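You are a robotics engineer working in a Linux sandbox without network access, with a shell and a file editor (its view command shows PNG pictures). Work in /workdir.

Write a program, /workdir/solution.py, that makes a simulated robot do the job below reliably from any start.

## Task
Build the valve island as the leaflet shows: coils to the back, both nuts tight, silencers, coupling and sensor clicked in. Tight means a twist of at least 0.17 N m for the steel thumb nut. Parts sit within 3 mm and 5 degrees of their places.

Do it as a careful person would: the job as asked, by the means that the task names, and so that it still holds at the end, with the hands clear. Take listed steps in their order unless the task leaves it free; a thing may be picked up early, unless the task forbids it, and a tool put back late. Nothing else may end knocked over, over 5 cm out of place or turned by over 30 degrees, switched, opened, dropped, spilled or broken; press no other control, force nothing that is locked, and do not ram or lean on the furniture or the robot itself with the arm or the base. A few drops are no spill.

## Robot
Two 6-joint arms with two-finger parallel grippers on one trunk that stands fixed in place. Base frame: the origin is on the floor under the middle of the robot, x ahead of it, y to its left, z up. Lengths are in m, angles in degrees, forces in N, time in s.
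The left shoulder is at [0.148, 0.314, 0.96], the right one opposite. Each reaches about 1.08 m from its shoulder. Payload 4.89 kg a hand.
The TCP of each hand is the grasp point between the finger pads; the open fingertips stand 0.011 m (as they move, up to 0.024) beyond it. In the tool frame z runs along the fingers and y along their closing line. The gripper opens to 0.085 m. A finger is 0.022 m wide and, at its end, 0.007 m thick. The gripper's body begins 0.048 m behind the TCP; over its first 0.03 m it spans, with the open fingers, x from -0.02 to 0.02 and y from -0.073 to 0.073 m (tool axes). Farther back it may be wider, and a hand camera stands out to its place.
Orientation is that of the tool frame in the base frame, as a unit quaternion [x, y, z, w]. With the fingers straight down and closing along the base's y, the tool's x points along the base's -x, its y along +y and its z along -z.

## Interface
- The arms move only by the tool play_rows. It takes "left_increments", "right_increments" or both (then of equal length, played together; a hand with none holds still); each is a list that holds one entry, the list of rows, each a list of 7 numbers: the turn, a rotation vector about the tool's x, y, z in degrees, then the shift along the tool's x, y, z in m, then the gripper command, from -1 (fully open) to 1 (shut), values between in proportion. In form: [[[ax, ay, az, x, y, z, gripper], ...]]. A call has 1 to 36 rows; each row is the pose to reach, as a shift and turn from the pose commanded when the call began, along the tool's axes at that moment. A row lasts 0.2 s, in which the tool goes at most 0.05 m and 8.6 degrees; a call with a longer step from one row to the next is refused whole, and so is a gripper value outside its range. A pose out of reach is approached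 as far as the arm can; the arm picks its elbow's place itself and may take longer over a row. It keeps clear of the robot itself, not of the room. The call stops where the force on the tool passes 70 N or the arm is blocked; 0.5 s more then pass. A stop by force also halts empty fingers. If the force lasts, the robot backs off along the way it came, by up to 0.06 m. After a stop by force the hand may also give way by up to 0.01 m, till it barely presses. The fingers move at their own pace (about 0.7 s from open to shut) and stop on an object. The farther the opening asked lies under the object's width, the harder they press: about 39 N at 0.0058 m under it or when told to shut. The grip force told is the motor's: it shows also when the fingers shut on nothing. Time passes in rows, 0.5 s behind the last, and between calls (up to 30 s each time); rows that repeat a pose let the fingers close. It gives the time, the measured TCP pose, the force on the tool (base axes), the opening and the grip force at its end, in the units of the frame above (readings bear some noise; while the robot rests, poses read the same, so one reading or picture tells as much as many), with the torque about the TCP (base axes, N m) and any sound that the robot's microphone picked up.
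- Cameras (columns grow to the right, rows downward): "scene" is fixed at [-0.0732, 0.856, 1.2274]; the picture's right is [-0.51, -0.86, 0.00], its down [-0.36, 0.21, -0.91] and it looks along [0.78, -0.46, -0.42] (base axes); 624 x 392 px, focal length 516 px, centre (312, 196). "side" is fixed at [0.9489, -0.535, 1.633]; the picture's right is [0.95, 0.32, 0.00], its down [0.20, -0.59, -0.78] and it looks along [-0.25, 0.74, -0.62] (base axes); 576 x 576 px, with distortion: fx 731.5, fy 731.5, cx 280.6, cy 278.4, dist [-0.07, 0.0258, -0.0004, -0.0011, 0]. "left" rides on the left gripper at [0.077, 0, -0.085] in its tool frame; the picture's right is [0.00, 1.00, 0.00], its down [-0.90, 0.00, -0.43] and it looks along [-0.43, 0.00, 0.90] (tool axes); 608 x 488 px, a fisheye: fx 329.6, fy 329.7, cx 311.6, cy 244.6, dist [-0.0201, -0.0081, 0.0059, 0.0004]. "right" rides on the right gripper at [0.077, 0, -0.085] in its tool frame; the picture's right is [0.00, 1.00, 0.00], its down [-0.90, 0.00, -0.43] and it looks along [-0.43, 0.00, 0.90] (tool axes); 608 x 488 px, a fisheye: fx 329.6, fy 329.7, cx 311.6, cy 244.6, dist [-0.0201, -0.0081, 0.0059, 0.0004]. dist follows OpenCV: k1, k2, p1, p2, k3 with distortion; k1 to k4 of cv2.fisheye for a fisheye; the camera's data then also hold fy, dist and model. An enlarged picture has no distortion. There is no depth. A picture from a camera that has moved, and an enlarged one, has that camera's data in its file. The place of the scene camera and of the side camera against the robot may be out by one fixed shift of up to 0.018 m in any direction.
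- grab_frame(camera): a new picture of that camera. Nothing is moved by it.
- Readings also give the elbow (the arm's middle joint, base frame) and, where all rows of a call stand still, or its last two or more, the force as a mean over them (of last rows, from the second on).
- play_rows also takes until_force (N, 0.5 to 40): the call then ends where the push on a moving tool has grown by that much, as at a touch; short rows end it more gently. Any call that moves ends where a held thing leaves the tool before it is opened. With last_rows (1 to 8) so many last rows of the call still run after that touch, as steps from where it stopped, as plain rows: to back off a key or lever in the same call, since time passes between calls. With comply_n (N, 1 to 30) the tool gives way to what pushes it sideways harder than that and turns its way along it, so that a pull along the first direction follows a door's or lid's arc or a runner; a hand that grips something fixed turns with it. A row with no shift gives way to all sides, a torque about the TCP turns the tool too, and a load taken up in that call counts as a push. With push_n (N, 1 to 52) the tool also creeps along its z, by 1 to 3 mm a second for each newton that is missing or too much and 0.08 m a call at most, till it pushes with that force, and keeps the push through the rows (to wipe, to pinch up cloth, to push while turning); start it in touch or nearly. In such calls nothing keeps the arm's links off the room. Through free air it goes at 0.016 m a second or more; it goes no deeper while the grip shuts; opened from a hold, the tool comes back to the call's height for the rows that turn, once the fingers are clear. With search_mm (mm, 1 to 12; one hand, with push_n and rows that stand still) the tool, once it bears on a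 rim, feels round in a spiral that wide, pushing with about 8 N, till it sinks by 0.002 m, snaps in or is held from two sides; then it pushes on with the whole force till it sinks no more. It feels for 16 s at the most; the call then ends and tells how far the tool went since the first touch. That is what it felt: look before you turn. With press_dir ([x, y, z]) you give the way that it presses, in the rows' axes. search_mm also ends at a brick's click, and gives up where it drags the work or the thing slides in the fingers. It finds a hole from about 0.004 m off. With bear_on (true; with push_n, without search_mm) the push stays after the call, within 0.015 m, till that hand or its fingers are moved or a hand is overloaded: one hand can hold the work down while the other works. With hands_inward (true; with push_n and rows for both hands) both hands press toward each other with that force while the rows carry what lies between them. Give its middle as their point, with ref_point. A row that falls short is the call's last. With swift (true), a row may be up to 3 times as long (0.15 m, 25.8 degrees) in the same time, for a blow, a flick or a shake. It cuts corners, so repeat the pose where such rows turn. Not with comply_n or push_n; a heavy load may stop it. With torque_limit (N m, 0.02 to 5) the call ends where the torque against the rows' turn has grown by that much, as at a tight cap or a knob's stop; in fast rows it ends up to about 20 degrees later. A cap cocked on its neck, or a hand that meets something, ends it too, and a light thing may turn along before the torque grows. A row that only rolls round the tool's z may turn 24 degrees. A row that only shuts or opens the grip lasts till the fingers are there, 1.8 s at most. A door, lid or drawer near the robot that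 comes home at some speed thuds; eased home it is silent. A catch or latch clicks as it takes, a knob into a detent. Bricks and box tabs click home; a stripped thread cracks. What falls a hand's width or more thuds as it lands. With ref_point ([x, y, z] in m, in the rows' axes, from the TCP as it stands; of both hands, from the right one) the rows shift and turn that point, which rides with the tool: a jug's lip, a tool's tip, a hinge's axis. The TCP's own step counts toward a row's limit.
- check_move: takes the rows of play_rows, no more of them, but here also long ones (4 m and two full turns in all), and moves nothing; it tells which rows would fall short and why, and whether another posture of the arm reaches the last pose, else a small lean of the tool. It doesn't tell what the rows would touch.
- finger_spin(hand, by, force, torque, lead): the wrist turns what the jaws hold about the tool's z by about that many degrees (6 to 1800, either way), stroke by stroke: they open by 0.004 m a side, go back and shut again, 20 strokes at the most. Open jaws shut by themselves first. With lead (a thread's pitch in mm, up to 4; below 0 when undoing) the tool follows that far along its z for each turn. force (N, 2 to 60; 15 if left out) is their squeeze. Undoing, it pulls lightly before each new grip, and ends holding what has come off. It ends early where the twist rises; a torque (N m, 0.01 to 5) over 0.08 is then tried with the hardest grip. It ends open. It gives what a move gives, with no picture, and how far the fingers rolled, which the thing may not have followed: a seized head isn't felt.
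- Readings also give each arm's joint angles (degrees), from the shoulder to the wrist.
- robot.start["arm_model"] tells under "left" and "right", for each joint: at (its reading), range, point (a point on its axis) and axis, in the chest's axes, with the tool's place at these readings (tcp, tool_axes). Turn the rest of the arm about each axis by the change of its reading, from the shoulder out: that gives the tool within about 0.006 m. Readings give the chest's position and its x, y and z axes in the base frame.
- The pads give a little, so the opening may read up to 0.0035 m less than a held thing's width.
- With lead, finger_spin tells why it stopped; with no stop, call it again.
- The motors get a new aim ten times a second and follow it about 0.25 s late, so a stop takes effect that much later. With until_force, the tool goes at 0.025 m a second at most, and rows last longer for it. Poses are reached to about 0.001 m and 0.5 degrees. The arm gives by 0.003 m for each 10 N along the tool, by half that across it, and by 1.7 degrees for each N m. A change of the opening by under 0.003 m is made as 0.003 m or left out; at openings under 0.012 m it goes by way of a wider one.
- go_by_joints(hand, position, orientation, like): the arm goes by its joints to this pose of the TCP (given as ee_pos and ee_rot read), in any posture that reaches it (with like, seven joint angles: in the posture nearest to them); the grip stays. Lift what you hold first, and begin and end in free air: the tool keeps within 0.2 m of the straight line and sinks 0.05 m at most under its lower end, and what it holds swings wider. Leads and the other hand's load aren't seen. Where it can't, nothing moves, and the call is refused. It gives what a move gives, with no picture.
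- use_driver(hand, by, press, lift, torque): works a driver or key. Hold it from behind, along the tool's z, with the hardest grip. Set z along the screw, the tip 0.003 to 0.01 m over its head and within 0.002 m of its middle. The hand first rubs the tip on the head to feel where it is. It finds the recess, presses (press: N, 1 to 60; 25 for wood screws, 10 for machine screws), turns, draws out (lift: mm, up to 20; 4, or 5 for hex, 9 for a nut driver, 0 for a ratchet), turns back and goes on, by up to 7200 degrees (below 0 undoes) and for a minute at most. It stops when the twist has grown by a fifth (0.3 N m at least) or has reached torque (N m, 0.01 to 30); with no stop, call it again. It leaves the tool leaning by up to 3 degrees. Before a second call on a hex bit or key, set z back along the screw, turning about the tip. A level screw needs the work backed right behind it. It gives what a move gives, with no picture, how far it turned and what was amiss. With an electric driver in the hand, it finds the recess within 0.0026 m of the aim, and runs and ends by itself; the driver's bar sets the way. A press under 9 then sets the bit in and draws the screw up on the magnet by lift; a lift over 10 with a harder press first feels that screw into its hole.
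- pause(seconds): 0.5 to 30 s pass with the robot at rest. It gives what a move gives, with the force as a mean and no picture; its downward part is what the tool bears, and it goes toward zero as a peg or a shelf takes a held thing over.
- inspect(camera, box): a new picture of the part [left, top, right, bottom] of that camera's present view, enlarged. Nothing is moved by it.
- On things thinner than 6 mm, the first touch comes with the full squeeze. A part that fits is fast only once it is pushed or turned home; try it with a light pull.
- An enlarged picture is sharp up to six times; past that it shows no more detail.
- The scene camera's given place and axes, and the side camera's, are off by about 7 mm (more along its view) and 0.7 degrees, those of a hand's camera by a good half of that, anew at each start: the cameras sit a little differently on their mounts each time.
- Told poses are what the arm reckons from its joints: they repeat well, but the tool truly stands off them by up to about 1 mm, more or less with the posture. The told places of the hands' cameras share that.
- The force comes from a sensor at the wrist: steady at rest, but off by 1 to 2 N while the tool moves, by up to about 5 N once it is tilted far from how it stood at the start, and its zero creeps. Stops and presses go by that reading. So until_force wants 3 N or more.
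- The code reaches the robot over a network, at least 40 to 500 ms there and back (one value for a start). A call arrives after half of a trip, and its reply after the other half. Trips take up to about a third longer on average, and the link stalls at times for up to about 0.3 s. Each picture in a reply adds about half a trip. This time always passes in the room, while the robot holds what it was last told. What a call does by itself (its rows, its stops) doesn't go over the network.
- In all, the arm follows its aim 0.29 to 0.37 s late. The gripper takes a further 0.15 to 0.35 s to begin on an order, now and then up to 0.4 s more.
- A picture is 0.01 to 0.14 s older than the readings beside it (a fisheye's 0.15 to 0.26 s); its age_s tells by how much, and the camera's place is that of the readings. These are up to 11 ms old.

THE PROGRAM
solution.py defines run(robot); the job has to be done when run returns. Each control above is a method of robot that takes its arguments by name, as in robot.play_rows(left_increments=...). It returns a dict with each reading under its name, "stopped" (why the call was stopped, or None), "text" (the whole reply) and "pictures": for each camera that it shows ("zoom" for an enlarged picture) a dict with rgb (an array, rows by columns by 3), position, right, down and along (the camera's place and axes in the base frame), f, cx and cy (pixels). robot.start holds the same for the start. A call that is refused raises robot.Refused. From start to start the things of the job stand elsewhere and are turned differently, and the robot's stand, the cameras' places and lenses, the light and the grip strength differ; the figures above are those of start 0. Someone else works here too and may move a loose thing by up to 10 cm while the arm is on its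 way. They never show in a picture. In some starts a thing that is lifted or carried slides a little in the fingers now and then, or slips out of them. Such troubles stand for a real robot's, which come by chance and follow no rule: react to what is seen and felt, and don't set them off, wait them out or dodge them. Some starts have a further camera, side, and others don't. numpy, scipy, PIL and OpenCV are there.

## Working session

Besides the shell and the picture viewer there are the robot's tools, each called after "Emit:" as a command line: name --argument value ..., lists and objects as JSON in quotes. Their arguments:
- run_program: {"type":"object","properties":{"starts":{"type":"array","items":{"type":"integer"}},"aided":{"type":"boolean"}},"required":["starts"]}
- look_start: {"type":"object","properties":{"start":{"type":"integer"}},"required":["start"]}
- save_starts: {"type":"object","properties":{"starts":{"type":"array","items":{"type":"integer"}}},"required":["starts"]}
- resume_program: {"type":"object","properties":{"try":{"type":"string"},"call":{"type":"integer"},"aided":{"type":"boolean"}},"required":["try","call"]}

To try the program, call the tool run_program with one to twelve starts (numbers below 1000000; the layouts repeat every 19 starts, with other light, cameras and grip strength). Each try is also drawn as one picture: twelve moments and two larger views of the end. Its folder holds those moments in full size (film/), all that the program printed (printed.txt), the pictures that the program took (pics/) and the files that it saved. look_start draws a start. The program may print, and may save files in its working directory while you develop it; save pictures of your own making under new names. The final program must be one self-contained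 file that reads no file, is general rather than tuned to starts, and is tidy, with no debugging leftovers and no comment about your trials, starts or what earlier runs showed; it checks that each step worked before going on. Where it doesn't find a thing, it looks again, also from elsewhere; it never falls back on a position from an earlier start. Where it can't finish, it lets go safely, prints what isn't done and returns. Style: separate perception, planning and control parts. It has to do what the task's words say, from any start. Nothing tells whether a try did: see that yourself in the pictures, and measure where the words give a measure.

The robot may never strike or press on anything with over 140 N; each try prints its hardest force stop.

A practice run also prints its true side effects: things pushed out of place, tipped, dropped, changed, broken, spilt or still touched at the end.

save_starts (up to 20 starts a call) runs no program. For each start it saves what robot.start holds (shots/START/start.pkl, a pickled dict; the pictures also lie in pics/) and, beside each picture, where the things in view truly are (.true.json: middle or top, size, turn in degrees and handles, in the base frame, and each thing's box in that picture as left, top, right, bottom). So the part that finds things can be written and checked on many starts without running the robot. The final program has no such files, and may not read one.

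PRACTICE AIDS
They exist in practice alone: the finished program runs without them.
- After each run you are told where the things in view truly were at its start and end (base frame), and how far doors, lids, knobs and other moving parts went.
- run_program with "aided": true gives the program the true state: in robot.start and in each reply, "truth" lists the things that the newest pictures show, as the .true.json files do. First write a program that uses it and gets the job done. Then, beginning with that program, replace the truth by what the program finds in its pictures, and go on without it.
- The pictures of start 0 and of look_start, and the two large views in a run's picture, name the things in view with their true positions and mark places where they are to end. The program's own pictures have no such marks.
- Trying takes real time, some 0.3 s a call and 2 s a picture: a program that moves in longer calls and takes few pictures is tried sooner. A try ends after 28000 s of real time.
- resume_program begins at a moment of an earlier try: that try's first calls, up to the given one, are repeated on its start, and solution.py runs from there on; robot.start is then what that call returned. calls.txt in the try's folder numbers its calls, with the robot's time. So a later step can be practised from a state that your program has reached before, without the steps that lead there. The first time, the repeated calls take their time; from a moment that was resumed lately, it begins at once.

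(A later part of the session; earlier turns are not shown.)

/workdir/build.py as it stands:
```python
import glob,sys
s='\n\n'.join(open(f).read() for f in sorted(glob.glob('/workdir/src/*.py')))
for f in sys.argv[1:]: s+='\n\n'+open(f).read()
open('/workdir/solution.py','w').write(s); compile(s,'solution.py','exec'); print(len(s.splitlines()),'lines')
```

```bash
cd /workdir && cat src/h_control.py; sed -n 1,270p src/i_job.py
```

```text
# ======================================================================================
# Control
# ======================================================================================

ROW_SECONDS = 0.2
MAX_ROWS = 36


def ask(robot, control, **arguments):
    try:
        return getattr(robot, control)(**arguments)
    except robot.Refused as refusal:
        raise Trouble(f"the robot refused: {refusal}") from refusal


def enlarge(robot, name, whole, points, margin):
    """An enlarged picture of the part of a camera's whole view that holds the points."""
    uv, size = whole.project(points), np.array(whole.rgb.shape[1::-1])
    half = np.clip(np.ptp(uv, axis=0).max() / 2 + margin, 50, 0.44 * size.min())
    middle = np.clip((uv.max(0) + uv.min(0)) / 2, half, size - half)
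    corners = [int(round(c)) for c in (*(middle - half), *(middle + half))]
    return ask(robot, "inspect", camera=name, box=corners)["pictures"]["zoom"]


class RoomCamera:
    """A camera that is fixed in the room."""

    def __init__(self, robot, name):
        self.robot, self.name = robot, name
        picture = robot.start["pictures"][name]
        self.camera = Camera(told_camera_pose(picture))
        self.first_view = View(picture, self.camera, np.eye(4))

    def zoom(self, points, carrier, margin=15):
        return View(enlarge(self.robot, self.name, self.first_view, points, margin), self.camera, carrier)


class Arm:
    """One arm with its gripper and camera."""

    def __init__(self, robot, side):
        self.robot, self.side, self.readings = robot, side, robot.start
        chest = frame(robot.start["chest position"], np.transpose(robot.start["chest axes"]))
        self.reach = Reach(robot.start["arm_model"][side], chest)
        self.asked_opening = FULL_OPENING
        self.commanded, self.confirmations = self.pose, 0
        self.sounds = []
        self.lens = robot.start["pictures"].get(side) or ask(robot, "grab_frame", camera=side)["pictures"][side]
        self.told_mount = inverse(self.pose) @ told_camera_pose(self.lens)
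        self.camera = Camera(self.told_mount)

    def read(self, name):
        return self.readings[f"{self.side}_{name}"]

    @property
    def pose(self):
        return frame(self.read("ee_pos"), Rotation.from_quat(self.read("ee_rot")).as_matrix())

    @property
    def opening(self):
        return self.read("opening")

    def view_of(self, picture):
        """The camera's axes are told with more digits than the tool's, so the tool's turn is taken from them."""
        axes = told_camera_pose(picture) @ inverse(self.told_mount)
        return View(picture, self.camera, frame(self.pose[:3, 3], axes[:3, :3]), self.opening)

    def look(self):
        return self.view_of(ask(self.robot, "grab_frame", camera=self.side)["pictures"][self.side])

    def zoom(self, points, margin=25):
        return self.view_of(enlarge(self.robot, self.side, View(self.lens, self.camera, self.pose), points, margin))

    def note(self, reply, commanded=None):
        """Takes in a reply. Without a commanded pose, the arm has chosen by itself where to stop."""
        self.readings = reply
        self.sounds.append(str(reply.get("heard", "")))
        if commanded is None or reply["stopped"]:
            self.commanded, self.confirmations = self.pose, 0
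        else:
            self.commanded = commanded
        return reply["stopped"]

    def play(self, poses, **options):
        """Runs one row for each pose. Returns why the arm stopped early, or None."""
        grip = float(np.clip(1 - 2 * self.asked_opening / FULL_OPENING, -1, 1))
        for first in range(0, len(poses), MAX_ROWS):
            batch = poses[first:first + MAX_ROWS]
            steps = [inverse(self.commanded) @ pose for pose in batch]
            rows = [[*map(float, rotvec(step) / DEG), *map(float, step[:3, 3]), grip] for step in steps]
            reply = ask(self.robot, "play_rows", **{f"{self.side}_increments": [rows]}, **options)
            if self.note(reply, None if "push_n" in options else batch[-1]):
                return reply["stopped"]
        return None

    def glide(self, start, goal, speed):
        """Poses, one for each row, that ease from start to goal."""
        distance, angle = gap(start, goal)
        angle = max(angle, abs(self.reach.posture(goal).roll - self.reach.posture(start).roll))
        count = int(max(distance / (speed * ROW_SECONDS), angle / 7.5)) + 2
        while True:
            steps = np.minimum(np.minimum(np.arange(1, count + 1), np.arange(count, 0, -1)), 2)
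            poses = [self.reach.between(start, goal, share) for share in np.cumsum(steps) / steps.sum()]
            gaps = np.array([gap(a, b) for a, b in zip([start] + poses, poses)])
            if gaps[:, 0].max() < 0.048 and gaps[:, 1].max() < 8.4:
                return poses
            count += 1

    def move(self, *goals, speed=0.2):
        """Goes through the goals in free air, on straight lines, and comes to rest."""
        poses = [self.commanded]
        for goal in goals:
            poses += self.glide(poses[-1], goal, speed) + [goal]
        stopped = self.play(poses[1:] + [goals[-1]])
        if stopped:
            raise Trouble(stopped)
        # Each move ends a little off at random, so the commanded pose is known best from several of them.
        self.confirmations = 1 if gap(self.commanded, self.pose)[0] > 1.5 * MM else min(self.confirmations + 1, 6)
        self.commanded = blend(self.commanded, self.pose, 1 / self.confirmations)

    def feel(self, goal, force, gently=12 * MM):
        """Goes straight to the goal, slowly over the last stretch, and stops at a touch. Tells whether it stopped."""
        length = max(gap(self.commanded, goal)[0], 0.1 * MM)
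        left = np.r_[np.arange(length - 5 * MM, gently, -5 * MM), np.arange(min(length, gently) - 1.5 * MM, 0, -1.5 * MM)]
        poses = [blend(goal, self.commanded, rest / length) for rest in left]
        return bool(self.play(poses + [goal] * 2, until_force=force))

    def press_down(self, force, drag=(0, 0, 0), **options):
        """Pushes straight down with the force, and meanwhile moves sideways by the drag."""
        shares = np.r_[np.zeros(5), np.linspace(0, 1, 3 + int(np.linalg.norm(drag) / (2 * MM)))]
        poses = [shifted(self.commanded, np.multiply(drag, share)) for share in shares]
        self.play(poses, push_n=force, press_dir=[*map(float, -self.commanded[2, :3])], **options)

    def set_opening(self, opening):
        self.asked_opening = opening
        self.play([self.commanded] * 3)

    def spin(self, turns, torque, pitch):
        """Screws down what lies between the fingers. Returns the turns made and whether the torque was reached."""
        angle = float(np.clip(360 * turns, 6, 1800))
        reply = ask(self.robot, "finger_spin", hand=self.side, by=angle, torque=torque, lead=pitch / MM)
        stopped = self.note(reply)
        self.asked_opening = self.opening
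        return reply.get("fingers rolled", 0) / 360, "rose to the torque" in (stopped or "")
# ======================================================================================
# The job: getting about and looking
# ======================================================================================

BENCH_HEIGHT = 0.72
PARKING = (0.42, -0.14, 1.14)
FAR_LOOKS = ((0, 0, 0.31), (-90, -15, 0.3), (0, -25, 0.24), (90, -15, 0.3), (0, 22, 0.29))
NEAR_LOOKS = ((-45, -90), (0, 0), (45, 90))
SURVEY_LOOKS = ((-300, -70, -15), (-290, 170, 0), (-100, 120, 0), (100, 120, 0), (290, 170, 0), (300, -70, -15),
                (100, -90, -20), (-100, -90, -20))
ALL_FLOORS = (BENCH, BENCH + 12, 0, 14, 38)


class Station:
    """The working arm, what it holds and what it knows of the bench."""

    def __init__(self, robot):
        self.robot = robot
        self.arm = Arm(robot, "left")
        self.room_camera = None
        self.scene = None
        self.held = None        # the part in the hand
        self.in_hand = None     # its pose in the tool frame

    def obstacles(self, without=None):
        return Obstacles(self.scene, self.arm.reach, without)

    def body(self):
        """Points of the hand and of what it holds, in the tool frame."""
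        hand = hand_shape(round(max(self.arm.opening, self.arm.asked_opening) / MM)).skin[::2]
        return np.vstack([hand, carry(self.in_hand, self.held.kind.shape.skin)]) if self.held else hand

    def travel(self, goal):
        self.arm.move(*self.obstacles().route(self.arm.commanded, goal, self.body()))

    def back_out(self, without=None):
        self.arm.move(self.obstacles(without).way_out(self.arm.commanded, self.body()), speed=0.1)

    def get_bearings(self):
        """Finds the manifold, the leaflet and the parts, and learns how the cameras sit."""
        manifold = self.measure_manifold()
        survey = self.survey(manifold)
        balance_colours(self.arm.camera, survey, manifold)
        self.scene = Scene(manifold, find_leaflet(survey, manifold).pose)
        self.scene.search(survey)

    def measure_manifold(self):
        """The manifold's pose from far and near views, which also give the cameras' true mounts."""
        arm, room = self.arm, RoomCamera(self.robot, "scene")
        views, poses = self.find_manifold()
        manifold = calibrate(arm.camera, views, poses)
        room_view, poses = room.zoom(carry(manifold, MANIFOLD.corners), np.eye(4), margin=25), [manifold] * len(views)
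        for x, facing in NEAR_LOOKS:
            point = carry(manifold, [x * MM, 0, 0])
            arm.move(looking_at(point, 0.18, heading(manifold, 1) + facing, 0, arm.camera.mount))
            views.append(arm.zoom(point + square_grid(0.06, 0.06)))
            poses.append(manifold_nearby(views[-1], manifold).pose)
        manifold = calibrate(arm.camera, views, poses)
        seen = lock_on_manifold(room_view, manifold, 42 * MM)
        keep("room", [room_view], MANIFOLD, seen.pose)
        dbg("manifold", desc(manifold), (inverse(arm.told_mount) @ arm.camera.mount)[:3, 3] / MM, "room", f"{seen.support:.2f}", desc(inverse(manifold) @ seen.pose))
        if seen.support > 0.85:
            room.camera.mount = manifold @ inverse(seen.pose) @ room.camera.mount
            balance_colours(room.camera, [room.first_view], manifold)
            self.room_camera = room
        arm.move(shifted(arm.commanded, UP * 0.12))
        return manifold

    def find_manifold(self):
        """Views of the manifold from several sides, and its pose in each of them."""
        arm, other = self.arm, Arm(self.robot, "right")
        overview = [{"left": arm, "right": other}[name].view_of(picture) if name in ("left", "right")
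                    else View(picture, Camera(told_camera_pose(picture)), np.eye(4))
                    for name, picture in self.robot.start["pictures"].items()]
        other.move(frame(PARKING, other.pose[:3, :3]))
        for _ in range(3):
            for guess in manifold_guesses(overview, BENCH_HEIGHT):
                views, poses = [], []
                for facing, lean, distance in FAR_LOOKS:
                    pose = looking_at(guess[:3, 3], distance, heading(guess, 1) + facing, lean, arm.camera.mount)
                    if not arm.reach.allows(pose):
                        break
                    arm.move(pose)
                    views.append(arm.zoom(carry(guess, MANIFOLD.solids[0].corners)))
                    fit = lock_on_manifold(views[-1], guess, 20 * MM if poses else 30 * MM)
                    dbg("lock", f"{fit.support:.2f}")
                    if not poses and fit.support < 0.5:
                        overview.append(arm.look())
                        break
                    poses.append(fit.pose)
                    guess = frame(poses[0][:3, 3]) @ turn("z", heading(poses[0]))
                else:
                    return views, poses
        raise Trouble("the manifold was not found")

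    def survey(self, manifold, facing=0):
        """Wide views that cover the whole worktop."""
        arm, views = self.arm, []
        for x, y, lean in SURVEY_LOOKS:
            point = carry(manifold, np.array([x, y, BENCH]) * MM)
            poses = (looking_at(point, 0.31, heading(manifold, 1) + facing, lean + more, arm.camera.mount) for more in range(0, 40, 5))
            if self.scene:
                poses = (pose for pose in poses if self.obstacles().is_roomy(pose, self.body()))
            pose = next(filter(arm.reach.allows, poses), None)
            if pose is not None:
                (self.travel if self.scene else arm.move)(pose)
                views.append(arm.look())
        return views

    def look_round(self, part):
        """Looks from several sides at where a lost part was last, and finds the lost parts that lie about there."""
        point, views = part.last_seen.copy(), []
        point[2] = min(point[2], self.scene.manifold[2, 3])
        self.arm.asked_opening = FULL_OPENING
        for pose in self.obstacles().viewpoints(point, 0.24, 4, self.arm.camera.mount, self.body()):
            self.travel(pose)
            views.append(self.arm.look())
        part.last_seen = None
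        if views:
            self.scene.recheck(views)
            x, y, _ = carry(inverse(self.scene.manifold), point) / MM
            self.scene.search(views, bounds=(x - 160, x + 160, y - 160, y + 160), floors=ALL_FLOORS)
            self.follow_leads()

    def look_for_strays(self):
        """Finds the parts that fell or were moved, so that the hand can keep clear of them."""
        for part in self.scene.parts:
            if part.pose is None and part.last_seen is not None:
                self.look_round(part)

    def look_everywhere(self, facing):
        views = self.survey(self.scene.manifold, facing)
        self.scene.recheck(views)
        self.scene.search(views, floors=ALL_FLOORS)
        self.follow_leads()

    def follow_leads(self):
        """Looks closely at what might be the lost parts."""
        scene = self.scene
        for kind in KINDS:
            for lead in scene.leads.pop(kind, [])[:3]:
                if scene.lost(kind) and not scene.refutations(kind, lead.pose):
                    part = scene.lost(kind)[0]
                    part.pose = lead.pose
                    self.look_closely(part)
                    part.last_seen = None

    def find(self, kind):
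        """Makes sure that a loose part of the kind is known: looks where one was last, then everywhere."""
        self.look_for_strays()
        for facing in (0, 50, -50):
            if not self.scene.loose(kind):
                self.look_everywhere(facing)
        if not self.scene.loose(kind):
            raise Trouble(f"no loose {kind.name} was found")

    def look_closely(self, part, hover=None):
        """Measures a part's pose from the hover and from beside it, or else from wherever there is room.

        Tells whether the part is there.
        """
        arm, kind, views, obstacles = self.arm, part.kind, [], self.obstacles()
        if hover is None:
            poses = obstacles.viewpoints(carry(part.pose, kind.shape.centre), 0.18, 3, arm.camera.mount, self.body())
        else:
            poses = (obstacles.side_view(hover, self.body(), sideways=kind is BARS), hover)
        for pose in poses:
            self.travel(pose)
            views.append(arm.zoom(carry(part.pose, kind.shape.corners)))
        fit = self.scene.measure(part, views)
        dbg("close", kind.name, f"{fit.rating:.2f} s{fit.support:.2f} c{fit.colour:.2f}", desc(fit.pose), "moved", (fit.pose - part.pose)[:3, 3] / MM, true_error(self, kind, fit.pose))
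        keep("close", views, kind.shape, fit.pose, self.scene.things(part))
        if fit.rating < 0.55:
            part.lose()
            self.scene.refuted.append((kind, part.last_seen))
            return False
        part.pose = fit.pose
        return True


# ======================================================================================
# The job: handling the parts
# ======================================================================================

TOUCH_FORCE = 4
SEAT_FORCE = 6
SLIDE_FORCE = 8
CLICK_FORCES = (32, 42)
SEATED = 3 * MM
NUT_TORQUE = 0.25
PITCH = 1 * MM


class Fitter(Station):
    """Takes the parts and builds them in."""

    def __init__(self, robot):
        super().__init__(robot)
        self.width = 0.0        # the opening at which the fingers closed on the held part

    def size_up(self, part, place):
        """Measures a part from where the hand will come at it, and plans to take it to its place or else aside."""
        arm = self.arm
        plan = plan_part(part, place, self.obstacles(part), arm.pose)
        for _ in range(4):
            arm.asked_opening = plan.opening if plan else FULL_OPENING
            if not self.look_closely(part, backed(plan.tool, HOVER) if plan else None):
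                raise Trouble(f"the {part.kind.name} is not where it was seen")
            plan = plan_part(part, place, self.obstacles(part), arm.pose)
            if not plan:
                self.free_up(part)
                plan = plan_part(part, place, self.obstacles(part), arm.pose)
            elif gap(arm.pose, backed(plan.tool, HOVER))[0] < 0.04:
                return plan
        raise Trouble(f"no firm plan was found for the {part.kind.name}")

    def free_up(self, part):
        """Gives the hand room at a part: sets a neighbour aside, or pushes the leaflet back and slides the part."""
        arm, scene = self.arm, self.scene
        neighbour = part_in_the_way(part, scene, arm.reach, arm.pose)
        if neighbour:
            dbg("in the way", neighbour.kind.name)
            self.set_down(self.pick(neighbour, None).goal)
            return
        push, by = plan_freeing(part, scene, arm.reach, arm.pose)
        dbg("freeing", push, by @ scene.manifold[:3, :3] / MM)
        if push:
            tool = plan_leaflet_touch(scene.leaflet, self.obstacles())
            arm.asked_opening, scene.leaflet_moved = 0, True
            self.travel(backed(tool, HOVER))
            if not arm.feel(tool, TOUCH_FORCE):
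                arm.feel(shifted(tool, scene.manifold[:3, 1] * (push + LEAFLET_GAP - PAD_WIDTH / 2)), SEAT_FORCE, gently=1)
            arm.move(tool, backed(tool, HOVER), speed=0.1)
            scene.leaflet = find_leaflet(self.survey(scene.manifold), scene.manifold).pose
            dbg("leaflet", desc(inverse(scene.manifold) @ scene.leaflet))
        if by.any():
            self.touch(part)
            arm.press_down(SLIDE_FORCE, drag=by)
            part.pose = shifted(part.pose, by)
            self.back_out(part)

    def touch(self, part):
        """Sets the shut fingers lightly on top of a part. Returns the tool pose in which they were to meet it."""
        arm = self.arm
        tool = plan_touch(part, self.obstacles(part), arm.pose)
        arm.asked_opening = 0
        self.travel(shifted(tool, UP * 0.03))
        arm.feel(shifted(tool, -UP * 3 * MM), TOUCH_FORCE)
        dbg("top", (arm.pose - tool)[:3, 3] / MM)
        return tool

    def pick(self, part, place):
        """Takes a part up. Returns the plan that it is held for."""
        arm, plan = self.arm, self.size_up(part, place)
        dbg("plan", f"cost {plan.cost:.1f} w{plan.grasp.width / MM:.0f} lean {angle_between(plan.tool[:3, 2], -UP):.0f}", plan.grasp.tool[:3, 3] / MM, plan.final)
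        arm.asked_opening = plan.opening
        self.travel(backed(plan.tool, HOVER))
        if arm.feel(plan.tool, TOUCH_FORCE) and gap(arm.pose, plan.tool)[0] > 3 * MM:
            dbg("blocked", (inverse(plan.tool) @ arm.pose)[:3, 3] / MM)
            self.give_up(part, plan, f"something is in the way of the fingers at the {part.kind.name}")
        arm.set_opening(0)
        dbg("shut", f"{arm.opening / MM:.1f}", arm.read("grip_force"), arm.read("force"), (inverse(plan.tool) @ arm.pose)[:3, 3] / MM)
        if not -3.5 * MM < arm.opening - plan.grasp.width < 2.5 * MM:
            arm.set_opening(plan.opening)
            self.give_up(part, plan, f"the fingers did not close on the {part.kind.name} as planned")
        self.held, self.in_hand, self.width = part, inverse(plan.grasp.tool), arm.opening
        part.lose()
        clear = self.obstacles().way_out(arm.commanded, self.body())
        if arm.feel(blend(arm.commanded, clear, 0.3), 3 * TOUCH_FORCE, gently=0) and self.grips():
            self.release()
```

```bash
cd /workdir && sed -n 270,560p src/i_job.py; cat dev/t33.py; cat dev/log.py dev/drop.py
```

```text
            self.release()
            self.give_up(part, plan, f"the {part.kind.name} is caught on something")
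        self.check_grip()
        arm.move(clear, speed=0.1)
        return plan

    def give_up(self, part, plan, why):
        self.scene.misses.append(plan.tool)
        self.back_out(part)
        part.lose()
        raise Trouble(why)

    def grips(self):
        return self.held is not None and self.arm.opening > self.width - 3.5 * MM

    def check_grip(self):
        if not self.grips():
            raise Trouble(f"the {self.held.kind.name} slipped out of the fingers")

    def release(self):
        """Opens the fingers a little. The part is taken to lie where it was held."""
        part, self.held = self.held, None
        part.pose = self.arm.pose @ self.in_hand
        self.arm.set_opening(loosened(self.width))
        return part

    def look_at_held(self, region):
        """Measures how the part lies in the hand. Returns the drift: how far the surroundings seem out of place."""
        arm, kind, scene = self.arm, self.held.kind, self.scene
        corners = carry(arm.pose @ self.in_hand, kind.shape.corners)
        views = [arm.zoom(np.vstack([corners, region]), margin=15)]
        tool = views[0].carrier
        base = manifold_nearby(views[0], scene.manifold, [(views[0].hand, tool), (kind.shape, tool @ self.in_hand), *scene.things()[1:]])
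        drift = base.pose @ inverse(scene.manifold) if base.seen > 0.05 and base.support > 0.5 else np.eye(4)
        if self.room_camera and self.room_camera.first_view.shows(tool[:3, 3]):
            views.append(self.room_camera.zoom(corners, drift))
        fit = fit_held(kind, tool @ self.in_hand, views, scene.things())
        dbg("in hand", f"{fit.rating:.2f} s{fit.support:.2f} c{fit.colour:.2f}", (inverse(tool) @ fit.pose - self.in_hand)[:3, 3] / MM, rotvec(inverse(tool) @ fit.pose @ inverse(self.in_hand)) / DEG, true_error(self, kind, fit.pose), f"base s{base.support:.2f} seen {base.seen:.2f}")
        keep("hand", views, kind.shape, fit.pose, [(views[0].hand, tool), *scene.things()], True)
        if fit.support > 0.45 and fit.rating > 0.3:
            self.in_hand = inverse(tool) @ fit.pose
        return drift

    def bring_over(self, goal, height):
        """Brings the held part to that height over the goal and looks at it. Returns the tool pose that sets it there."""
        region = carry(goal, self.held.kind.shape.centre) + square_grid(0.04, 0.04) @ self.scene.manifold[:3, :3].T
        tool = goal @ inverse(self.in_hand)
        for extra in (0.03, 0, 0):
            if extra:
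                self.travel(shifted(tool, UP * (height + extra)))
            self.arm.move(shifted(tool, UP * height), speed=0.1)
            self.check_grip()
            earlier, tool = tool, self.look_at_held(region) @ goal @ inverse(self.in_hand)
            if hand_cost(self.obstacles(), tool, loosened(self.width), lenient=True) == np.inf:
                raise Trouble(f"the {self.held.kind.name} has slid too far in the fingers")
            distance, angle = gap(earlier, tool)
            if distance < 4 * MM and angle < 4:
                break
        return tool

    def set_down(self, goal):
        """Sets the held part down on the bench."""
        tool = self.bring_over(goal, 0.03)
        self.arm.move(shifted(tool, UP * 0.012), speed=0.1)
        self.arm.feel(shifted(tool, -UP * 2 * MM), TOUCH_FORCE)
        self.check_grip()
        part = self.release()
        part.set_aside = True
        self.back_out(part)

    def insert(self, place, goal):
        """Lowers the held part onto its pins or stud, or into its port, until it bears."""
        arm = self.arm
        for attempt in range(3):
            tool = self.bring_over(goal, (place.entry + 12) * MM)
            tool = shifted(tool, spoil(place, attempt))
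            arm.move(shifted(tool, UP * (place.entry + 5) * MM), speed=0.1)
            arm.feel(shifted(tool, -UP * 2.5 * MM), SEAT_FORCE, gently=0.04)
            self.check_grip()
            dbg("down", (arm.pose - tool)[:3, 3] / MM, arm.read("force"))
            if (arm.pose - tool)[2, 3] > place.slack * MM:
                arm.press_down(10, search_mm=3)
                self.check_grip()
                dbg("searched", (arm.pose - tool)[:3, 3] / MM, arm.read("force"))
            height = (arm.pose - tool)[2, 3]
            slid_on = place.kind is NUTS and height < 2 * MM
            if height < place.slack * MM and not slid_on:
                return
            arm.feel(shifted(arm.commanded, UP * (place.entry + 12) * MM), 3 * TOUCH_FORCE, gently=0)
            if slid_on:
                raise Trouble(f"the {place.name} does not meet the thread")
        raise Trouble(f"the {place.name} does not go in")

    def click_in(self, part, place):
        """Presses on top of a fitting with the shut fingers until it snaps home."""
        arm = self.arm
        tool = self.touch(part)
        for force in CLICK_FORCES:
            if "snap" not in arm.sounds:
                arm.press_down(force)
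                dbg("pressed", (arm.pose - tool)[:3, 3] / MM, arm.read("force"))
        height = (arm.pose - tool)[2, 3]
        arm.move(shifted(arm.commanded, UP * 0.02), speed=0.1)
        arm.asked_opening = loosened(2 * part.kind.shape.radius)
        arm.move(shifted(tool, UP * 0.05), speed=0.1)
        if "snap" not in arm.sounds and abs(height) > SEATED:
            part.lose()
            raise Trouble(f"the {place.name} does not click in")

    def check_placed(self, part, place, allowed):
        """Looks from two sides whether the part sits in its place, at most so far above it."""
        arm, corners = self.arm, carry(part.pose, part.kind.shape.corners)
        views = [arm.zoom(corners)]
        self.travel(self.obstacles().side_view(arm.commanded, self.body()))
        views.append(arm.zoom(corners))
        fit = self.scene.measure_placed(part, views)
        off = inverse(part.pose) @ fit.pose
        dbg("placed", f"{fit.rating:.2f}", off[:3, 3] / MM, rotvec(off) / DEG, true_error(self, part.kind, part.pose))
        keep("placed", views, part.kind.shape, fit.pose, self.scene.things(part))
        if fit.rating < 0.4 or off[2, 3] > allowed or angle_between(off[:3, 2], UP) > 5:
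            part.lose()
            raise Trouble(f"the {place.name} does not sit in its place")
        part.place, part.gap = place, off[2, 3]

    def put_in(self, place, goal):
        arm, part = self.arm, self.held
        arm.sounds.clear()
        self.insert(place, goal)
        if part.kind is NUTS:
            self.held = None
            arm.spin(3, NUT_TORQUE, PITCH)
        else:
            self.release()
        part.pose = goal
        self.back_out(part)
        if part.kind.detailed:
            self.click_in(part, place)
        self.check_placed(part, place, place.slack * MM if part.kind is NUTS else SEATED)

    def screw_down(self, nut, distance):
        """Takes hold of a nut on its stud and screws it down that far. Returns the turns made and whether it is tight."""
        arm, pose = self.arm, shifted(nut.pose, UP * max(nut.gap, 0))
        plan = plan_move(NUTS, pose, [pose], NUTS.lean, self.obstacles(nut), arm.pose)
        if not plan:
            raise Trouble(f"the hand cannot get at the {nut.place.name}")
        arm.asked_opening = plan.opening
        self.travel(backed(plan.tool, 0.03))
        if arm.feel(plan.tool, TOUCH_FORCE) and gap(arm.pose, plan.tool)[0] > 3 * MM:
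            raise Trouble(f"the fingers cannot get round the {nut.place.name}")
        turns, tight = arm.spin(distance / PITCH, NUT_TORQUE, PITCH)
        nut.gap -= turns * PITCH
        dbg("spun", nut.place.name, turns, tight, f"gap {nut.gap / MM:.2f}", (arm.pose - plan.tool)[:3, 3] / MM, arm.read("ft_torque"))
        self.back_out(nut)
        return turns, tight

    def tighten(self):
        """Runs the nuts down by turns, since one alone would lever the bar up at its other end."""
        nuts, history = sorted((part for part in self.scene.parts if part.kind is NUTS), key=lambda nut: nut.gap), []

        def step():
            nuts.reverse()
            nut, other = nuts
            turns, tight = self.screw_down(nut, max(nut.gap - min(other.gap - PITCH / 2, 1.5 * PITCH), PITCH))
            history.append((nut, tight))
            return turns < 0.15 and history[-3:] == [(nut, True), (other, True), (nut, True)]

        if not self.persist("tightening", step, 22):
            raise Trouble("the nuts do not come tight")

    def let_go(self):
        """Sets down what is still held, and takes the hand out of close quarters."""
        arm, part = self.arm, self.held
        if part and not self.grips():
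            self.held, part.last_seen = None, carry(arm.pose @ self.in_hand, part.kind.shape.centre)
        if self.obstacles().room(arm.commanded, self.body(), 8 * MM) < 8 * MM:
            arm.feel(self.obstacles().way_out(arm.commanded, self.body()), 3 * TOUCH_FORCE, gently=0)
        if self.held:
            self.set_down(plan_rest(part.kind, self.in_hand, self.width, self.obstacles(), arm.pose))

    def persist(self, task, step, tries):
        """Calls the step until it tells that it is done, or keeps failing alike. After trouble the hand is freed first."""
        troubles = [None]
        for _ in range(tries):
            try:
                if troubles[-1]:
                    self.let_go()
                if step():
                    return True
                troubles.append(None)
            except FAILURES as trouble:
                print(f"{task}: {trouble}")
                dbg("TROUBLE", trouble, "" if isinstance(trouble, Trouble) else _tb.format_exc())
                troubles.append(str(trouble))
                if troubles[-5:] == troubles[-1:] * 5:
                    break
        self.let_go()
        return False

    def build_in(self, place):
        """Does one step of the leaflet."""
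        def step():
            self.find(place.kind)
            plan = self.pick(easiest(self.scene.loose(place.kind), place, self.scene, self.arm.reach, self.arm.pose), place)
            if plan.final:
                self.put_in(place, plan.goal)
            else:
                self.set_down(plan.goal)
            return plan.final

        if not self.persist(place.name, step, 14):
            raise Trouble(f"the {place.name} could not be built in")

    def make_room(self, steps):
        """Sets aside the parts that lie where the valves would keep the hand from them."""
        def step():
            self.look_for_strays()
            part = next(crowded_parts(self.scene, self.arm.reach, steps, self.arm.pose), None)
            if part:
                self.set_down(self.pick(part, None).goal)
            return not part

        self.persist("making room", step, 8)

    def find_the_rest(self):
        """Looks again for the parts that the first survey did not show plainly."""
        def step():
            self.follow_leads()
            if any(self.scene.lost(kind) for kind in KINDS):
                self.look_everywhere(-50)
            return True

        self.persist("finding the parts", step, 2)

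    def misplaced(self):
        """Looks over the finished island. Returns the places whose parts are plainly not seated."""
        scene, views = self.scene, []
        for x in (-110, 0, 110):
            point = carry(scene.manifold, np.array([x, 0, 30]) * MM)
            for pose in self.obstacles().viewpoints(point, 0.2, 2, self.arm.camera.mount, self.body()):
                self.travel(pose)
                views.append(self.arm.zoom(point + square_grid(0.06, 0.06)))
        wrong = []
        for part in (part for part in scene.parts if part.kind is not GASKETS):
            fit = scene.measure_placed(part, [view for view in views if view.shows(part.pose[:3, 3])] or views)
            dbg("final", part.place.name, f"{fit.rating:.2f} s{fit.support:.2f} seen {fit.seen:.2f}", (inverse(part.pose) @ fit.pose)[:3, 3] / MM)
            if fit.seen > 0.5 and (fit.rating < 0.3 or gap(part.pose, fit.pose)[0] > SEATED):
                wrong.append(part.place)
        return wrong

    def build(self, steps):
        self.get_bearings()
        self.find_the_rest()
        for place in steps:
            if place.kind is VALVES[0]:
                self.make_room(steps)
            self.build_in(place)
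        self.tighten()
        for place in self.misplaced():
            print(f"Not done: the {place.name} does not seem to sit in its place.")

    def withdraw(self):
        """Takes the hand up and away from the work."""
        if self.scene:
            self.let_go()
            self.arm.asked_opening = FULL_OPENING
            self.travel(self.obstacles().raised(self.arm.commanded, self.scene.manifold[2, 3] + 0.25))


def run(robot):
    fitter, steps = Fitter(robot), leaflet_steps()
    try:
        fitter.build(steps)
    except FAILURES as trouble:
        filled = [part.place for part in fitter.scene.parts] if fitter.scene else []
        print(f"Stopped: {trouble}.")
        print("Not done:", ", ".join([*(place.name for place in steps if place not in filled), "tightening the nuts"]))
    try:
        fitter.withdraw()
    except FAILURES as trouble:
        print(f"The hand could not be taken clear: {trouble}.")
exec(open('/workdir/dev/t29.py').read().split('if __name__')[0])
for d,name,kind,i,pose in (('runs/018_start2004','gasket 4',GASKETS,3,None),('runs/018_start1998','hold-down bar',BARS,12,at_mm(4.6,91,-25)@turn('z',176.6)@turn('x',90))):
    L,sc,reach,now=setup(d,name); part=sc.loose(kind)[0]; t=time.time()
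    if pose is not None: part.pose=L.M@pose
    print(d,desc(inverse(L.M)@part.pose))
    p=plan_part(part,steps[i],Obstacles(sc,reach,part),now); show(p); print(time.time()-t)
    if p: print('tips', carry(p.goal@p.grasp.tool,hand_shape(round(loosened(p.grasp.width)/MM)).corners)[:,2].min()-L.M[2,3]-BENCH*MM)
import resource as _res, pickle as _pk, time as _time, sys as _sys, traceback as _tb
LOG=[]; _TXT=[]; _KEPT=[]; _SNAP={}
def dbg(*a):
    s=' '.join(str(x) for x in a); _TXT.append(s)
    if globals().get('ECHO'): print('  |',s)
def desc(T):
    return f"{np.round(T[:3,3]*1000,1)} yaw {heading(T):.1f} tilt {angle_between(T[:3,2],UP):.1f}"
_TN={'gasket':'valve gasket','hold-down bar':'hold down bar','thumb nut':'steel thumb nut','silencer':'exhaust silencer','sensor':'pressure sensor','coupling':'supply coupling'}
def true_error(job,kind,pose):
    c=carry(pose,kind.shape.centre); ts=[t for t in (job.robot.truth or []) if t['name']==_TN.get(kind.name,kind.name)]
    if not ts: return ''
    t=min(ts,key=lambda t:np.linalg.norm(c-t['centre']))
    return f"ERR {(c-t['centre'])*1000@job.scene.manifold[:3,:3]} tyaw {t.get('yaw')} ttilt {t.get('tilt')}"
def keep(tag,views,shape,pose,covers=(),held=False):
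    for v in views:
        im=np.ascontiguousarray(v.rgb[...,::-1]).copy()
        m=match_edges(v,shape,pose,0.5*MM,covers,held); sc=v.scale(carry(pose,shape.centre))
        ok=(np.abs(m.misses(pose))<max(1,.45*MM*sc))&(m.weights>0.15)
        for u,o in zip(v.project(carry(pose,m.points)),ok):
            cv2.circle(im,tuple(np.round(u*8).astype(int)),11,(255,255,0) if o else (255,0,255),-1,cv2.LINE_AA,3)
        cv2.putText(im,f'{len(LOG)-1} {tag}',(5,22),0,.8,(255,255,255),2)
        _KEPT.append(tag); cv2.imwrite(f'k{len(_KEPT):03d}_{tag}.jpg',im,[1,88])
def _strip(r):
    r=dict(r); r['pictures']={n:{k:(x if k!='rgb' else int(np.asarray(x,np.int64).sum())) for k,x in p.items()} for n,p in (r.get('pictures') or {}).items()}
    return r
class Recorder:
    def __init__(s,robot):
        s._r=robot; s.start=robot.start; s.Refused=robot.Refused; LOG.append(('start',{},_strip(robot.start))); s.truth=robot.start.get('truth'); s.t=0
    def __getattr__(s,name):
        f=getattr(s._r,name)
        def call(**k):
            try: r=f(**k)
            except s.Refused as e:
                LOG.append((name,k,str(e))); dbg('REFUSED',name,e); raise
            LOG.append((name,k,_strip(r)))
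            if r.get('truth'): s.truth=r['truth']
            s.t=r.get('time_s',s.t)
            extra={a:b for a,b in r.items() if a not in('stopped','text','pictures','truth','time_s') and not a.startswith(('right','chest','left','stopped','taken')) and 'times' not in a}
            if r.get('stopped') or extra:
                dbg(f'   #{len(LOG)-1}',name,{a:b for a,b in k.items() if 'incr' not in a and a!='press_dir'},'->',(r.get('stopped') or '').replace('stopped in row','r').replace(' (left hand)','').replace('the force on the tool changed by as much as was asked','TOUCH')[:70],extra)
            return r
        return call
def spoil(place,attempt):
    return np.array(globals().get('SPOIL',[0,0,0]))*MM*(attempt==0)
def snapshot(job):
    a=job.arm; sc=job.scene
    return dict(call=len(LOG)-1,M=sc.manifold,L=sc.leaflet,parts=[(p.pose,p.place and p.place.name) for p in sc.parts],mount=a.camera.mount,gains=a.camera.gains,told=a.told_mount,
        asked=a.asked_opening,room=job.room_camera and (job.room_camera.camera.mount,job.room_camera.camera.gains),start={k:v for k,v in LOG[0][2].items() if k not in('pictures','truth','text')},lens={k:v for k,v in a.lens.items() if k!='rgb'})
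_real_build=Fitter.build_in
def _build(job,place):
    if not globals().get('RESUME'): _SNAP[place.name]=snapshot(job)
    dbg(f'== {place.name}  call {len(LOG)-1} t {job.robot.t:.0f} cpu {_time.process_time():.0f} rss {_res.getrusage(0).ru_maxrss//1024}')
    return _real_build(job,place)
Fitter.build_in=_build
_real_run=run
def run(robot):
    np.set_printoptions(precision=2,suppress=True,linewidth=200)
    try: _real_run(Recorder(robot))
    except Exception as e: dbg(_tb.format_exc()); print('CRASH',repr(e)[:100])
    finally:
        if not globals().get('REPLAY'):
            _pk.dump(LOG,open('log.pkl','wb')); _pk.dump(_SNAP,open('snap.pkl','wb')); open('dbg.txt','w').write('\n'.join(_TXT)+'\n')
DROP_P=0.33
_seen_parts=set(); _real_pick=Fitter.pick; _rng=[]
def _pick(job,part,place):
    plan=_real_pick(job,part,place)
    if not _rng: _rng.append(np.random.default_rng(int(job.scene.manifold[0,3]*1e7)))
    rng=_rng[0]; first=id(part) not in _seen_parts; _seen_parts.add(id(part))
    if first and rng.random()<DROP_P:
        arm=job.arm; goal=shifted(plan.goal@plan.grasp.tool,UP*0.06)
        share=rng.choice([0,0.2,0.45,0.7]); a=rng.uniform(0,6.28)
        pose=job.arm.reach.between(arm.commanded,goal,share)@twist(np.r_[0,0,0,np.cos(a)*.25,np.sin(a)*.25,0])
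        if job.obstacles().room(pose,job.body(),10*MM)>=10*MM and job.obstacles().is_inland(pose,np.zeros((1,3)),0.07):
            job.travel(pose); arm.set_opening(job.width+0.012); arm.set_opening(0)
            dbg('DROPPED',part.kind.name,desc(inverse(job.scene.manifold)@arm.pose@job.in_hand))
            job.check_grip()
    return plan
Fitter.pick=_pick
```

```bash
cd /workdir && python3 build.py dev/log.py && cat dev/t29.py dev/lib.py && cat dev/plan.py && timeout 500 python3 dev/t33.py; grep -n "bar" runs/018_start1998/dbg.txt | tail -40
```

```text
2449 lines
exec(open('/workdir/dev/lib.py').read())
def dbg(*a): print('   ',*a)
steps=leaflet_steps()
def setup(d,name):
    L=Log(d); sc=L.scene(name); st=list(L.S.values())[0]['start']; return L,sc,Reach(st['arm_model']['left'],frame(st['chest position'])),shifted(tool_axes(45),L.M[:3,3]+[0,0,.15])
def show(plan):
    if not plan: print('no plan'); return
    a,b=plan.tool,plan.goal@plan.grasp.tool; print(f"cost {plan.cost:.1f} lean {angle_between(a[:3,2],-UP):.0f}/{angle_between(b[:3,2],-UP):.0f}",plan.final,carry(plan.grasp.tool,[0,0,fingertip(plan.grasp.width)])*1000,'goal',desc(inverse(L.M)@plan.goal))
if __name__=='__main__':
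  L,sc,reach,now=setup('runs/016_start1017','left nut'); part=sc.loose(NUTS)[0]
  part.pose=frame(part.pose[:3,3]*[1,1,0]+UP*(L.M[2,3]+BENCH*MM))@NUTS.rests[1]
  for _ in range(3):
    t=time.time(); p=plan_part(part,steps[-1],Obstacles(sc,reach,part),now); show(p); print(time.time()-t)
    if not p or p.final: break
    part.pose=p.goal; part.set_aside=True
  for d,name,kind,i in (('runs/016_start1014','gasket 4',GASKETS,3),('runs/016_start1024','sensor',SENSORS,10)):
    L,sc,reach,now=setup(d,name); part=sc.loose(kind)[0]; t=time.time(); print(d,desc(inverse(L.M)@part.pose))
    show(plan_part(part,steps[i],Obstacles(sc,reach,part),now))
    n=part_in_the_way(part,sc,reach,now); print(n and n.kind.name,time.time()-t)
    try:
        push,by=plan_freeing(part,sc,reach,now); print(push,by@L.M[:3,:3],time.time()-t); part.pose=shifted(part.pose,by); show(plan_part(part,steps[i],Obstacles(sc,reach,part),now))
    except Trouble as e: print(e)
import glob,pickle,sys,time,json
for _f in sorted(glob.glob('/workdir/src/*.py')): exec(compile(open(_f).read(),_f,'exec'))
np.set_printoptions(precision=2,suppress=True,linewidth=200)
def draw(view,items,im=None,k=1):
    im=cv2.resize(view.rgb[...,::-1],None,fx=k,fy=k,interpolation=cv2.INTER_CUBIC) if im is None else im
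    im=im.copy()
    for it in items:
        shape,pose=it[:2]; col=it[2] if len(it)>2 else (255,0,255)
        _,uv,n,_=outline(view,shape,pose)
        for u in uv:
            if np.abs(u).max()<5000: cv2.circle(im,tuple(np.round(((u+.5)*k-.5)*8).astype(int)),7,col,-1,cv2.LINE_AA,3)
    return im
def tile(ims,cols,path,size=None):
    if size: ims=[cv2.resize(i,None,fx=size/max(i.shape[:2]),fy=size/max(i.shape[:2]),interpolation=cv2.INTER_AREA) for i in ims]
    H=max(i.shape[0] for i in ims);W=max(i.shape[1] for i in ims)
    ims=[cv2.copyMakeBorder(i,0,H-i.shape[0],0,W-i.shape[1],0) for i in ims]
    while len(ims)%cols: ims.append(ims[0]*0)
    cv2.imwrite(path,np.vstack([np.hstack(ims[i:i+cols]) for i in range(0,len(ims),cols)]))
def desc(T):
    return f"{T[:3,3]*1000} yaw {np.degrees(np.arctan2(T[1,0],T[0,0])):.2f} tilt {angle_between(T[:3,2],UP):.2f}"
def truth_of(start):
    out=[]
    for f in sorted(glob.glob(f'/workdir/shots/{start%19}/**/*.true.json',recursive=True)):
        t=json.load(open(f)); t=t if isinstance(t,list) else t.get('things',t)
        for x in t:
            if not any(y['name']==x['name'] and np.allclose(y['centre'],x['centre'],atol=2e-3) for y in out): out.append(x)
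    return out
def survey_of(d):
    s=pickle.load(open(d+'/survey.pkl','rb')); cam=Camera(s['mount'])
    return s['M'],cam,[View(p,cam,c,o) for p,c,o in s['views']],truth_of(int(d.split('start')[-1]))
TRUTH_NAME={'gasket':'valve gasket','hold-down bar':'hold down bar','thumb nut':'steel thumb nut','silencer':'exhaust silencer','sensor':'pressure sensor','coupling':'supply coupling'}
def truth_err(kind,pose,T):
    c=carry(pose,kind.shape.centre); ts=[t for t in T if t['name']==TRUTH_NAME.get(kind.name,kind.name)]
    if not ts: return None,np.full(3,np.nan)
    t=min(ts,key=lambda t:np.linalg.norm(c-t['centre'])); return t,(c-t['centre'])*1000
def crop_fit(view,shape,pose,covers=(),held=False,size=300,pad=1.25,dots=True):
    uv=view.project(carry(pose,shape.corners)); c=(uv.max(0)+uv.min(0))/2; h=np.ptp(uv,axis=0).max()/2*pad+4; k=size/2/h
    A=np.array([[k,0,size/2-k*c[0]],[0,k,size/2-k*c[1]]])
    im=cv2.warpAffine(np.ascontiguousarray(view.rgb[...,::-1]),A,(size,size),flags=cv2.INTER_CUBIC)
    if dots:
        m=match_edges(view,shape,pose,0.5*MM,covers,held); sc=view.scale(carry(pose,shape.centre))
        ok=(np.abs(m.misses(pose))<max(1,.45*MM*sc))&(m.weights>0.15)
        for u,o in zip(view.project(carry(pose,m.points)),ok):
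            cv2.circle(im,tuple(np.round((A@np.r_[u,1])*8).astype(int)),8,(255,255,0) if o else (255,0,255),-1,cv2.LINE_AA,3)
    return im
def truth_pose(kind,t):
    R=turn('z',t['yaw']); return shifted(R,np.array(t['centre'])-carry(R,kind.shape.centre))
class Log:
    def __init__(s,d):
        s.d=d; s.L=pickle.load(open(d+'/log.pkl','rb')); s.S=pickle.load(open(d+'/snap.pkl','rb')); s0=list(s.S.values())[0]
        s.cam=Camera(s0['mount']); s.cam.gains=s0['gains']; s.told=s0['told']; s.M=s0['M']; s.leaf=s0['L']
        s.files={}
        for f in glob.glob(d+'/pics/*.png'):
            s.files.setdefault(None,[]).append(f)
        s._sum=None
    def readings(s,i):
        while not(isinstance(s.L[i][2],dict) and 'left_ee_pos' in s.L[i][2]): i-=1
        return s.L[i][2]
    def picture(s,i):
        if s._sum is None: s._sum={int(cv2.imread(f).astype(np.int64).sum()):f for f in s.files[None]}
        p=dict(list(s.L[i][2]['pictures'].values())[0]); p['rgb']=cv2.imread(s._sum[p['rgb']])[...,::-1].copy(); return p
    def view(s,i):
        p=s.picture(i); r=s.readings(i); ax=told_camera_pose(p)@inverse(s.told)
        return View(p,s.cam,frame(r['left_ee_pos'],ax[:3,:3]),r['left_opening'])
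    def scene(s,name):
        q=s.S[name]; sc=Scene(q['M'],q['L']); pl={p.name:p for p in leaflet_steps()}
        for p,(pose,n) in zip(sc.parts,q['parts']): p.pose,p.place=pose,pl.get(n)
        return sc
    def calls(s,name,what='inspect'):
        names=list(s.S); k=names.index(name); end=s.S[names[k+1]]['call'] if k+1<len(names) else len(s.L)-1
        return [i for i in range(s.S[name]['call']+1,end+1) if s.L[i][0]==what]
exec(open('/workdir/dev/lib.py').read())
st=pickle.load(open('shots/0/start.pkl','rb')); reach=Reach(st['arm_model']['left'],frame(st['chest position']))
def PP(*a):
    p=plan_part(*a)
    if not p: raise Trouble("NO PLAN")
    return p
def show(name,plan,t0,M):
    a,b=plan.tool,plan.goal@plan.grasp.tool; g=plan.grasp
    if plan.cost>2.5 or not plan.final: print(f"   {name:14} {time.time()-t0:4.1f}s cost {plan.cost:.1f}/{g.cost:.1f} w{g.width*1000:.0f} o{plan.opening*1000:.0f} lean {angle_between(a[:3,2],-UP):.0f}/{angle_between(b[:3,2],-UP):.0f} cant {np.arcsin(a[2,1])/DEG:.0f} tip {carry(g.tool,[0,0,fingertip(g.width)]).round(3)*1000} {'' if plan.final else 'ASIDE '+str((inverse(M)@plan.goal)[:3,3].round(3)*1000)+'%.0f'%heading(inverse(M)@plan.goal)}")
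for d in sys.argv[1:]:
    M,L,P=pickle.load(open(d+'/det.pkl','rb')); sc=Scene(M,L)
    for n,p in P:
        k=[k for k in KINDS if k.name==n][0]; sc.lost(k)[0].pose=k.righted(p)
    now=shifted(tool_axes(45),M[:3,3]+[0,0,.15]); print(int(d.split('start')[1])%19); steps=leaflet_steps()
    for i,pl in enumerate(steps):
        if i==4:
            for part in crowded_parts(sc,reach,steps,now):
                t0=time.time()
                try: plan=PP(part,None,Obstacles(sc,reach,part),now); show('*'+part.kind.name,plan,t0,M); part.pose=plan.goal; part.set_aside=True
                except Trouble as e: print('   *',e)
        part=[p for p in sc.parts if p.kind is pl.kind and not p.place][0]
        for _ in range(3):
            t0=time.time()
            try: plan=PP(part,pl,Obstacles(sc,reach,part),now)
            except Trouble as e: print('   ',pl.name,e,time.time()-t0); break
            show(pl.name,plan,t0,M); part.pose=plan.goal; part.set_aside=True
            if plan.final: break
        part.pose=M@pl.pose; part.place=pl
runs/018_start2004 [  1.86 -78.99 -22.4 ] yaw 161.36 tilt 89.35
cost 7.8 lean 9/41 False [ 8.78 -1.55  2.  ] goal [-281.08 -121.08  -25.57] yaw -135.00 tilt 50.00
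4.312537908554077
tips 0.0068598346386871956
runs/018_start1998 [  4.6  91.  -25. ] yaw 176.60 tilt 90.00
cost 13.8 lean 45/45 False [-58.54   4.8    5.  ] goal [-343.54   -3.54  -25.  ] yaw 135.00 tilt 90.00
17.448189973831177
tips 0.006077510072826059
156:== hold-down bar  call 391 t 1002 cpu 252 rss 291
157:close hold-down bar 0.98 s0.98 c1.00 [762.3 585.9 719. ] yaw -45.1 tilt 0.3 moved [-0.58  0.59 -0.23] ERR [ 0.27  0.15 -0.96] tyaw -45.0 ttilt 0
160:DROPPED hold-down bar [  4.5 115.6  37.9] yaw -2.8 tilt 14.5
161:TROUBLE the hold-down bar slipped out of the fingers 
162:search hold-down bar False 0.24 [-8.1 63.3 26. ] yaw 177.3 tilt 0.1
163:search hold-down bar True 0.76 [  4.6  96.1 -25.9] yaw 176.6 tilt 90.0
164:close hold-down bar 0.88 s0.88 c0.85 [755.9 572.5 727.6] yaw 131.5 tilt 89.7 moved [ 0.01 -0.07 -0.17] ERR [ 0.58  0.38 -1.33] tyaw -48.0 ttilt 90
168:close hold-down bar 0.87 s0.87 c0.85 [764.2 565.  727.9] yaw 131.5 tilt 89.6 moved [-0.16  0.93  0.23] ERR [-0.21  0.2  -1.09] tyaw -48.0 ttilt 90
172:close hold-down bar 0.90 s0.90 c0.85 [733.9 596.9 727.7] yaw 131.6 tilt 89.3 moved [ 1.43  0.04 -0.15] ERR [ 0.31  0.63 -1.21] tyaw -48.0 ttilt 90
176:close hold-down bar 0.91 s0.91 c0.84 [765.9 566.2 728. ] yaw 131.3 tilt 89.2 moved [0.2  1.17 0.29] ERR [ 0.09  0.8  -0.91] tyaw -49.0 ttilt 90
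180:TROUBLE no firm plan was found for the hold-down bar 
181:close hold-down bar 0.89 s0.89 c0.84 [774.8 558.7 727.6] yaw 131.4 tilt 89.1 moved [ 0.48  1.02 -0.45] ERR [ 0.39  0.42 -1.35] tyaw -49.0 ttilt 90
185:close hold-down bar 0.91 s0.91 c0.84 [766.4 567.1 727.7] yaw 131.4 tilt 89.1 moved [ 0.03 -0.07  0.13] ERR [-0.22  0.41 -1.22] tyaw -49.0 ttilt 90
189:close hold-down bar 0.95 s0.95 c0.84 [775.5 559.9 727.8] yaw 131.4 tilt 89.2 moved [0.68 1.3  0.14] ERR [ 0.03  0.38 -1.09] tyaw -49.0 ttilt 90
193:close hold-down bar 0.93 s0.93 c0.84 [767.6 568.1 727.6] yaw 131.4 tilt 89.1 moved [ 0.52 -0.38 -0.27] ERR [-0.02  0.5  -1.35] tyaw -49.0 ttilt 90
197:TROUBLE no firm plan was found for the hold-down bar 
198:close hold-down bar 0.86 s0.86 c0.83 [775.6 560.  728.5] yaw 131.3 tilt 89.3 moved [-0.5   0.48  0.95] ERR [-0.02  0.47 -0.42] tyaw -49.0 ttilt 90
202:close hold-down bar 0.92 s0.92 c0.84 [767.3 568.2 728.3] yaw 131.4 tilt 89.3 moved [ 0.22 -0.39 -0.23] ERR [-0.28  0.37 -0.65] tyaw -49.0 ttilt 90
206:close hold-down bar 0.84 s0.84 c0.84 [775.8 560.8 728.5] yaw 131.4 tilt 89.4 moved [0.05 1.17 0.17] ERR [ 0.32  0.51 -0.5 ] tyaw -49.0 ttilt 90
210:close hold-down bar 0.87 s0.87 c0.83 [768.6 568.9 728. ] yaw 131.3 tilt 89.5 moved [ 1.27 -0.46 -0.44] ERR [ 0.16  0.4  -0.95] tyaw -49.0 ttilt 90
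214:TROUBLE no firm plan was found for the hold-down bar 
215:close hold-down bar 0.91 s0.91 c0.86 [756.7 569.4 728. ] yaw 131.3 tilt 89.3 moved [0.06 0.47 0.01] ERR [-0.15  0.79 -0.91] tyaw -49.0 ttilt 90
219:close hold-down bar 0.92 s0.92 c0.85 [749.2 578.1 727.9] yaw 131.3 tilt 89.2 moved [ 1.01  0.2  -0.11] ERR [-0.27  0.26 -1.01] tyaw -49.0 ttilt 90
223:close hold-down bar 0.93 s0.93 c0.85 [742.1 586.3 727.7] yaw 131.2 tilt 89.0 moved [ 1.31 -0.25 -0.24] ERR [-0.55  0.32 -1.23] tyaw -49.0 ttilt 90
227:close hold-down bar 0.87 s0.87 c0.85 [734.1 595.  728.1] yaw 131.2 tilt 89.2 moved [0.53 0.21 0.46] ERR [-0.3   0.16 -0.79] tyaw -49.0 ttilt 90
231:TROUBLE no firm plan was found for the hold-down bar 
232:close hold-down bar 0.83 s0.83 c0.84 [752.3 578.3 728.5] yaw 131.2 tilt 89.4 moved [0.5  1.02 0.32] ERR [ 0.28 -0.23 -0.48] tyaw -49.0 ttilt 90
236:close hold-down bar 0.83 s0.83 c0.84 [770.2 561.8 728.1] yaw 131.2 tilt 89.3 moved [ 0.32  1.2  -0.33] ERR [-0.09  0.08 -0.8 ] tyaw -49.0 ttilt 90
240:close hold-down bar 0.84 s0.84 c0.84 [762.9 569.7 728.3] yaw 131.2 tilt 89.3 moved [ 1.09 -0.58  0.19] ERR [-0.3  -0.24 -0.61] tyaw -49.0 ttilt 90
244:close hold-down bar 0.91 s0.91 c0.84 [771.6 562.8 728. ] yaw 131.3 tilt 89.1 moved [ 0.3   1.54 -0.38] ERR [ 0.2   0.33 -0.96] tyaw -49.0 ttilt 90
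248:TROUBLE no firm plan was found for the hold-down bar 
```

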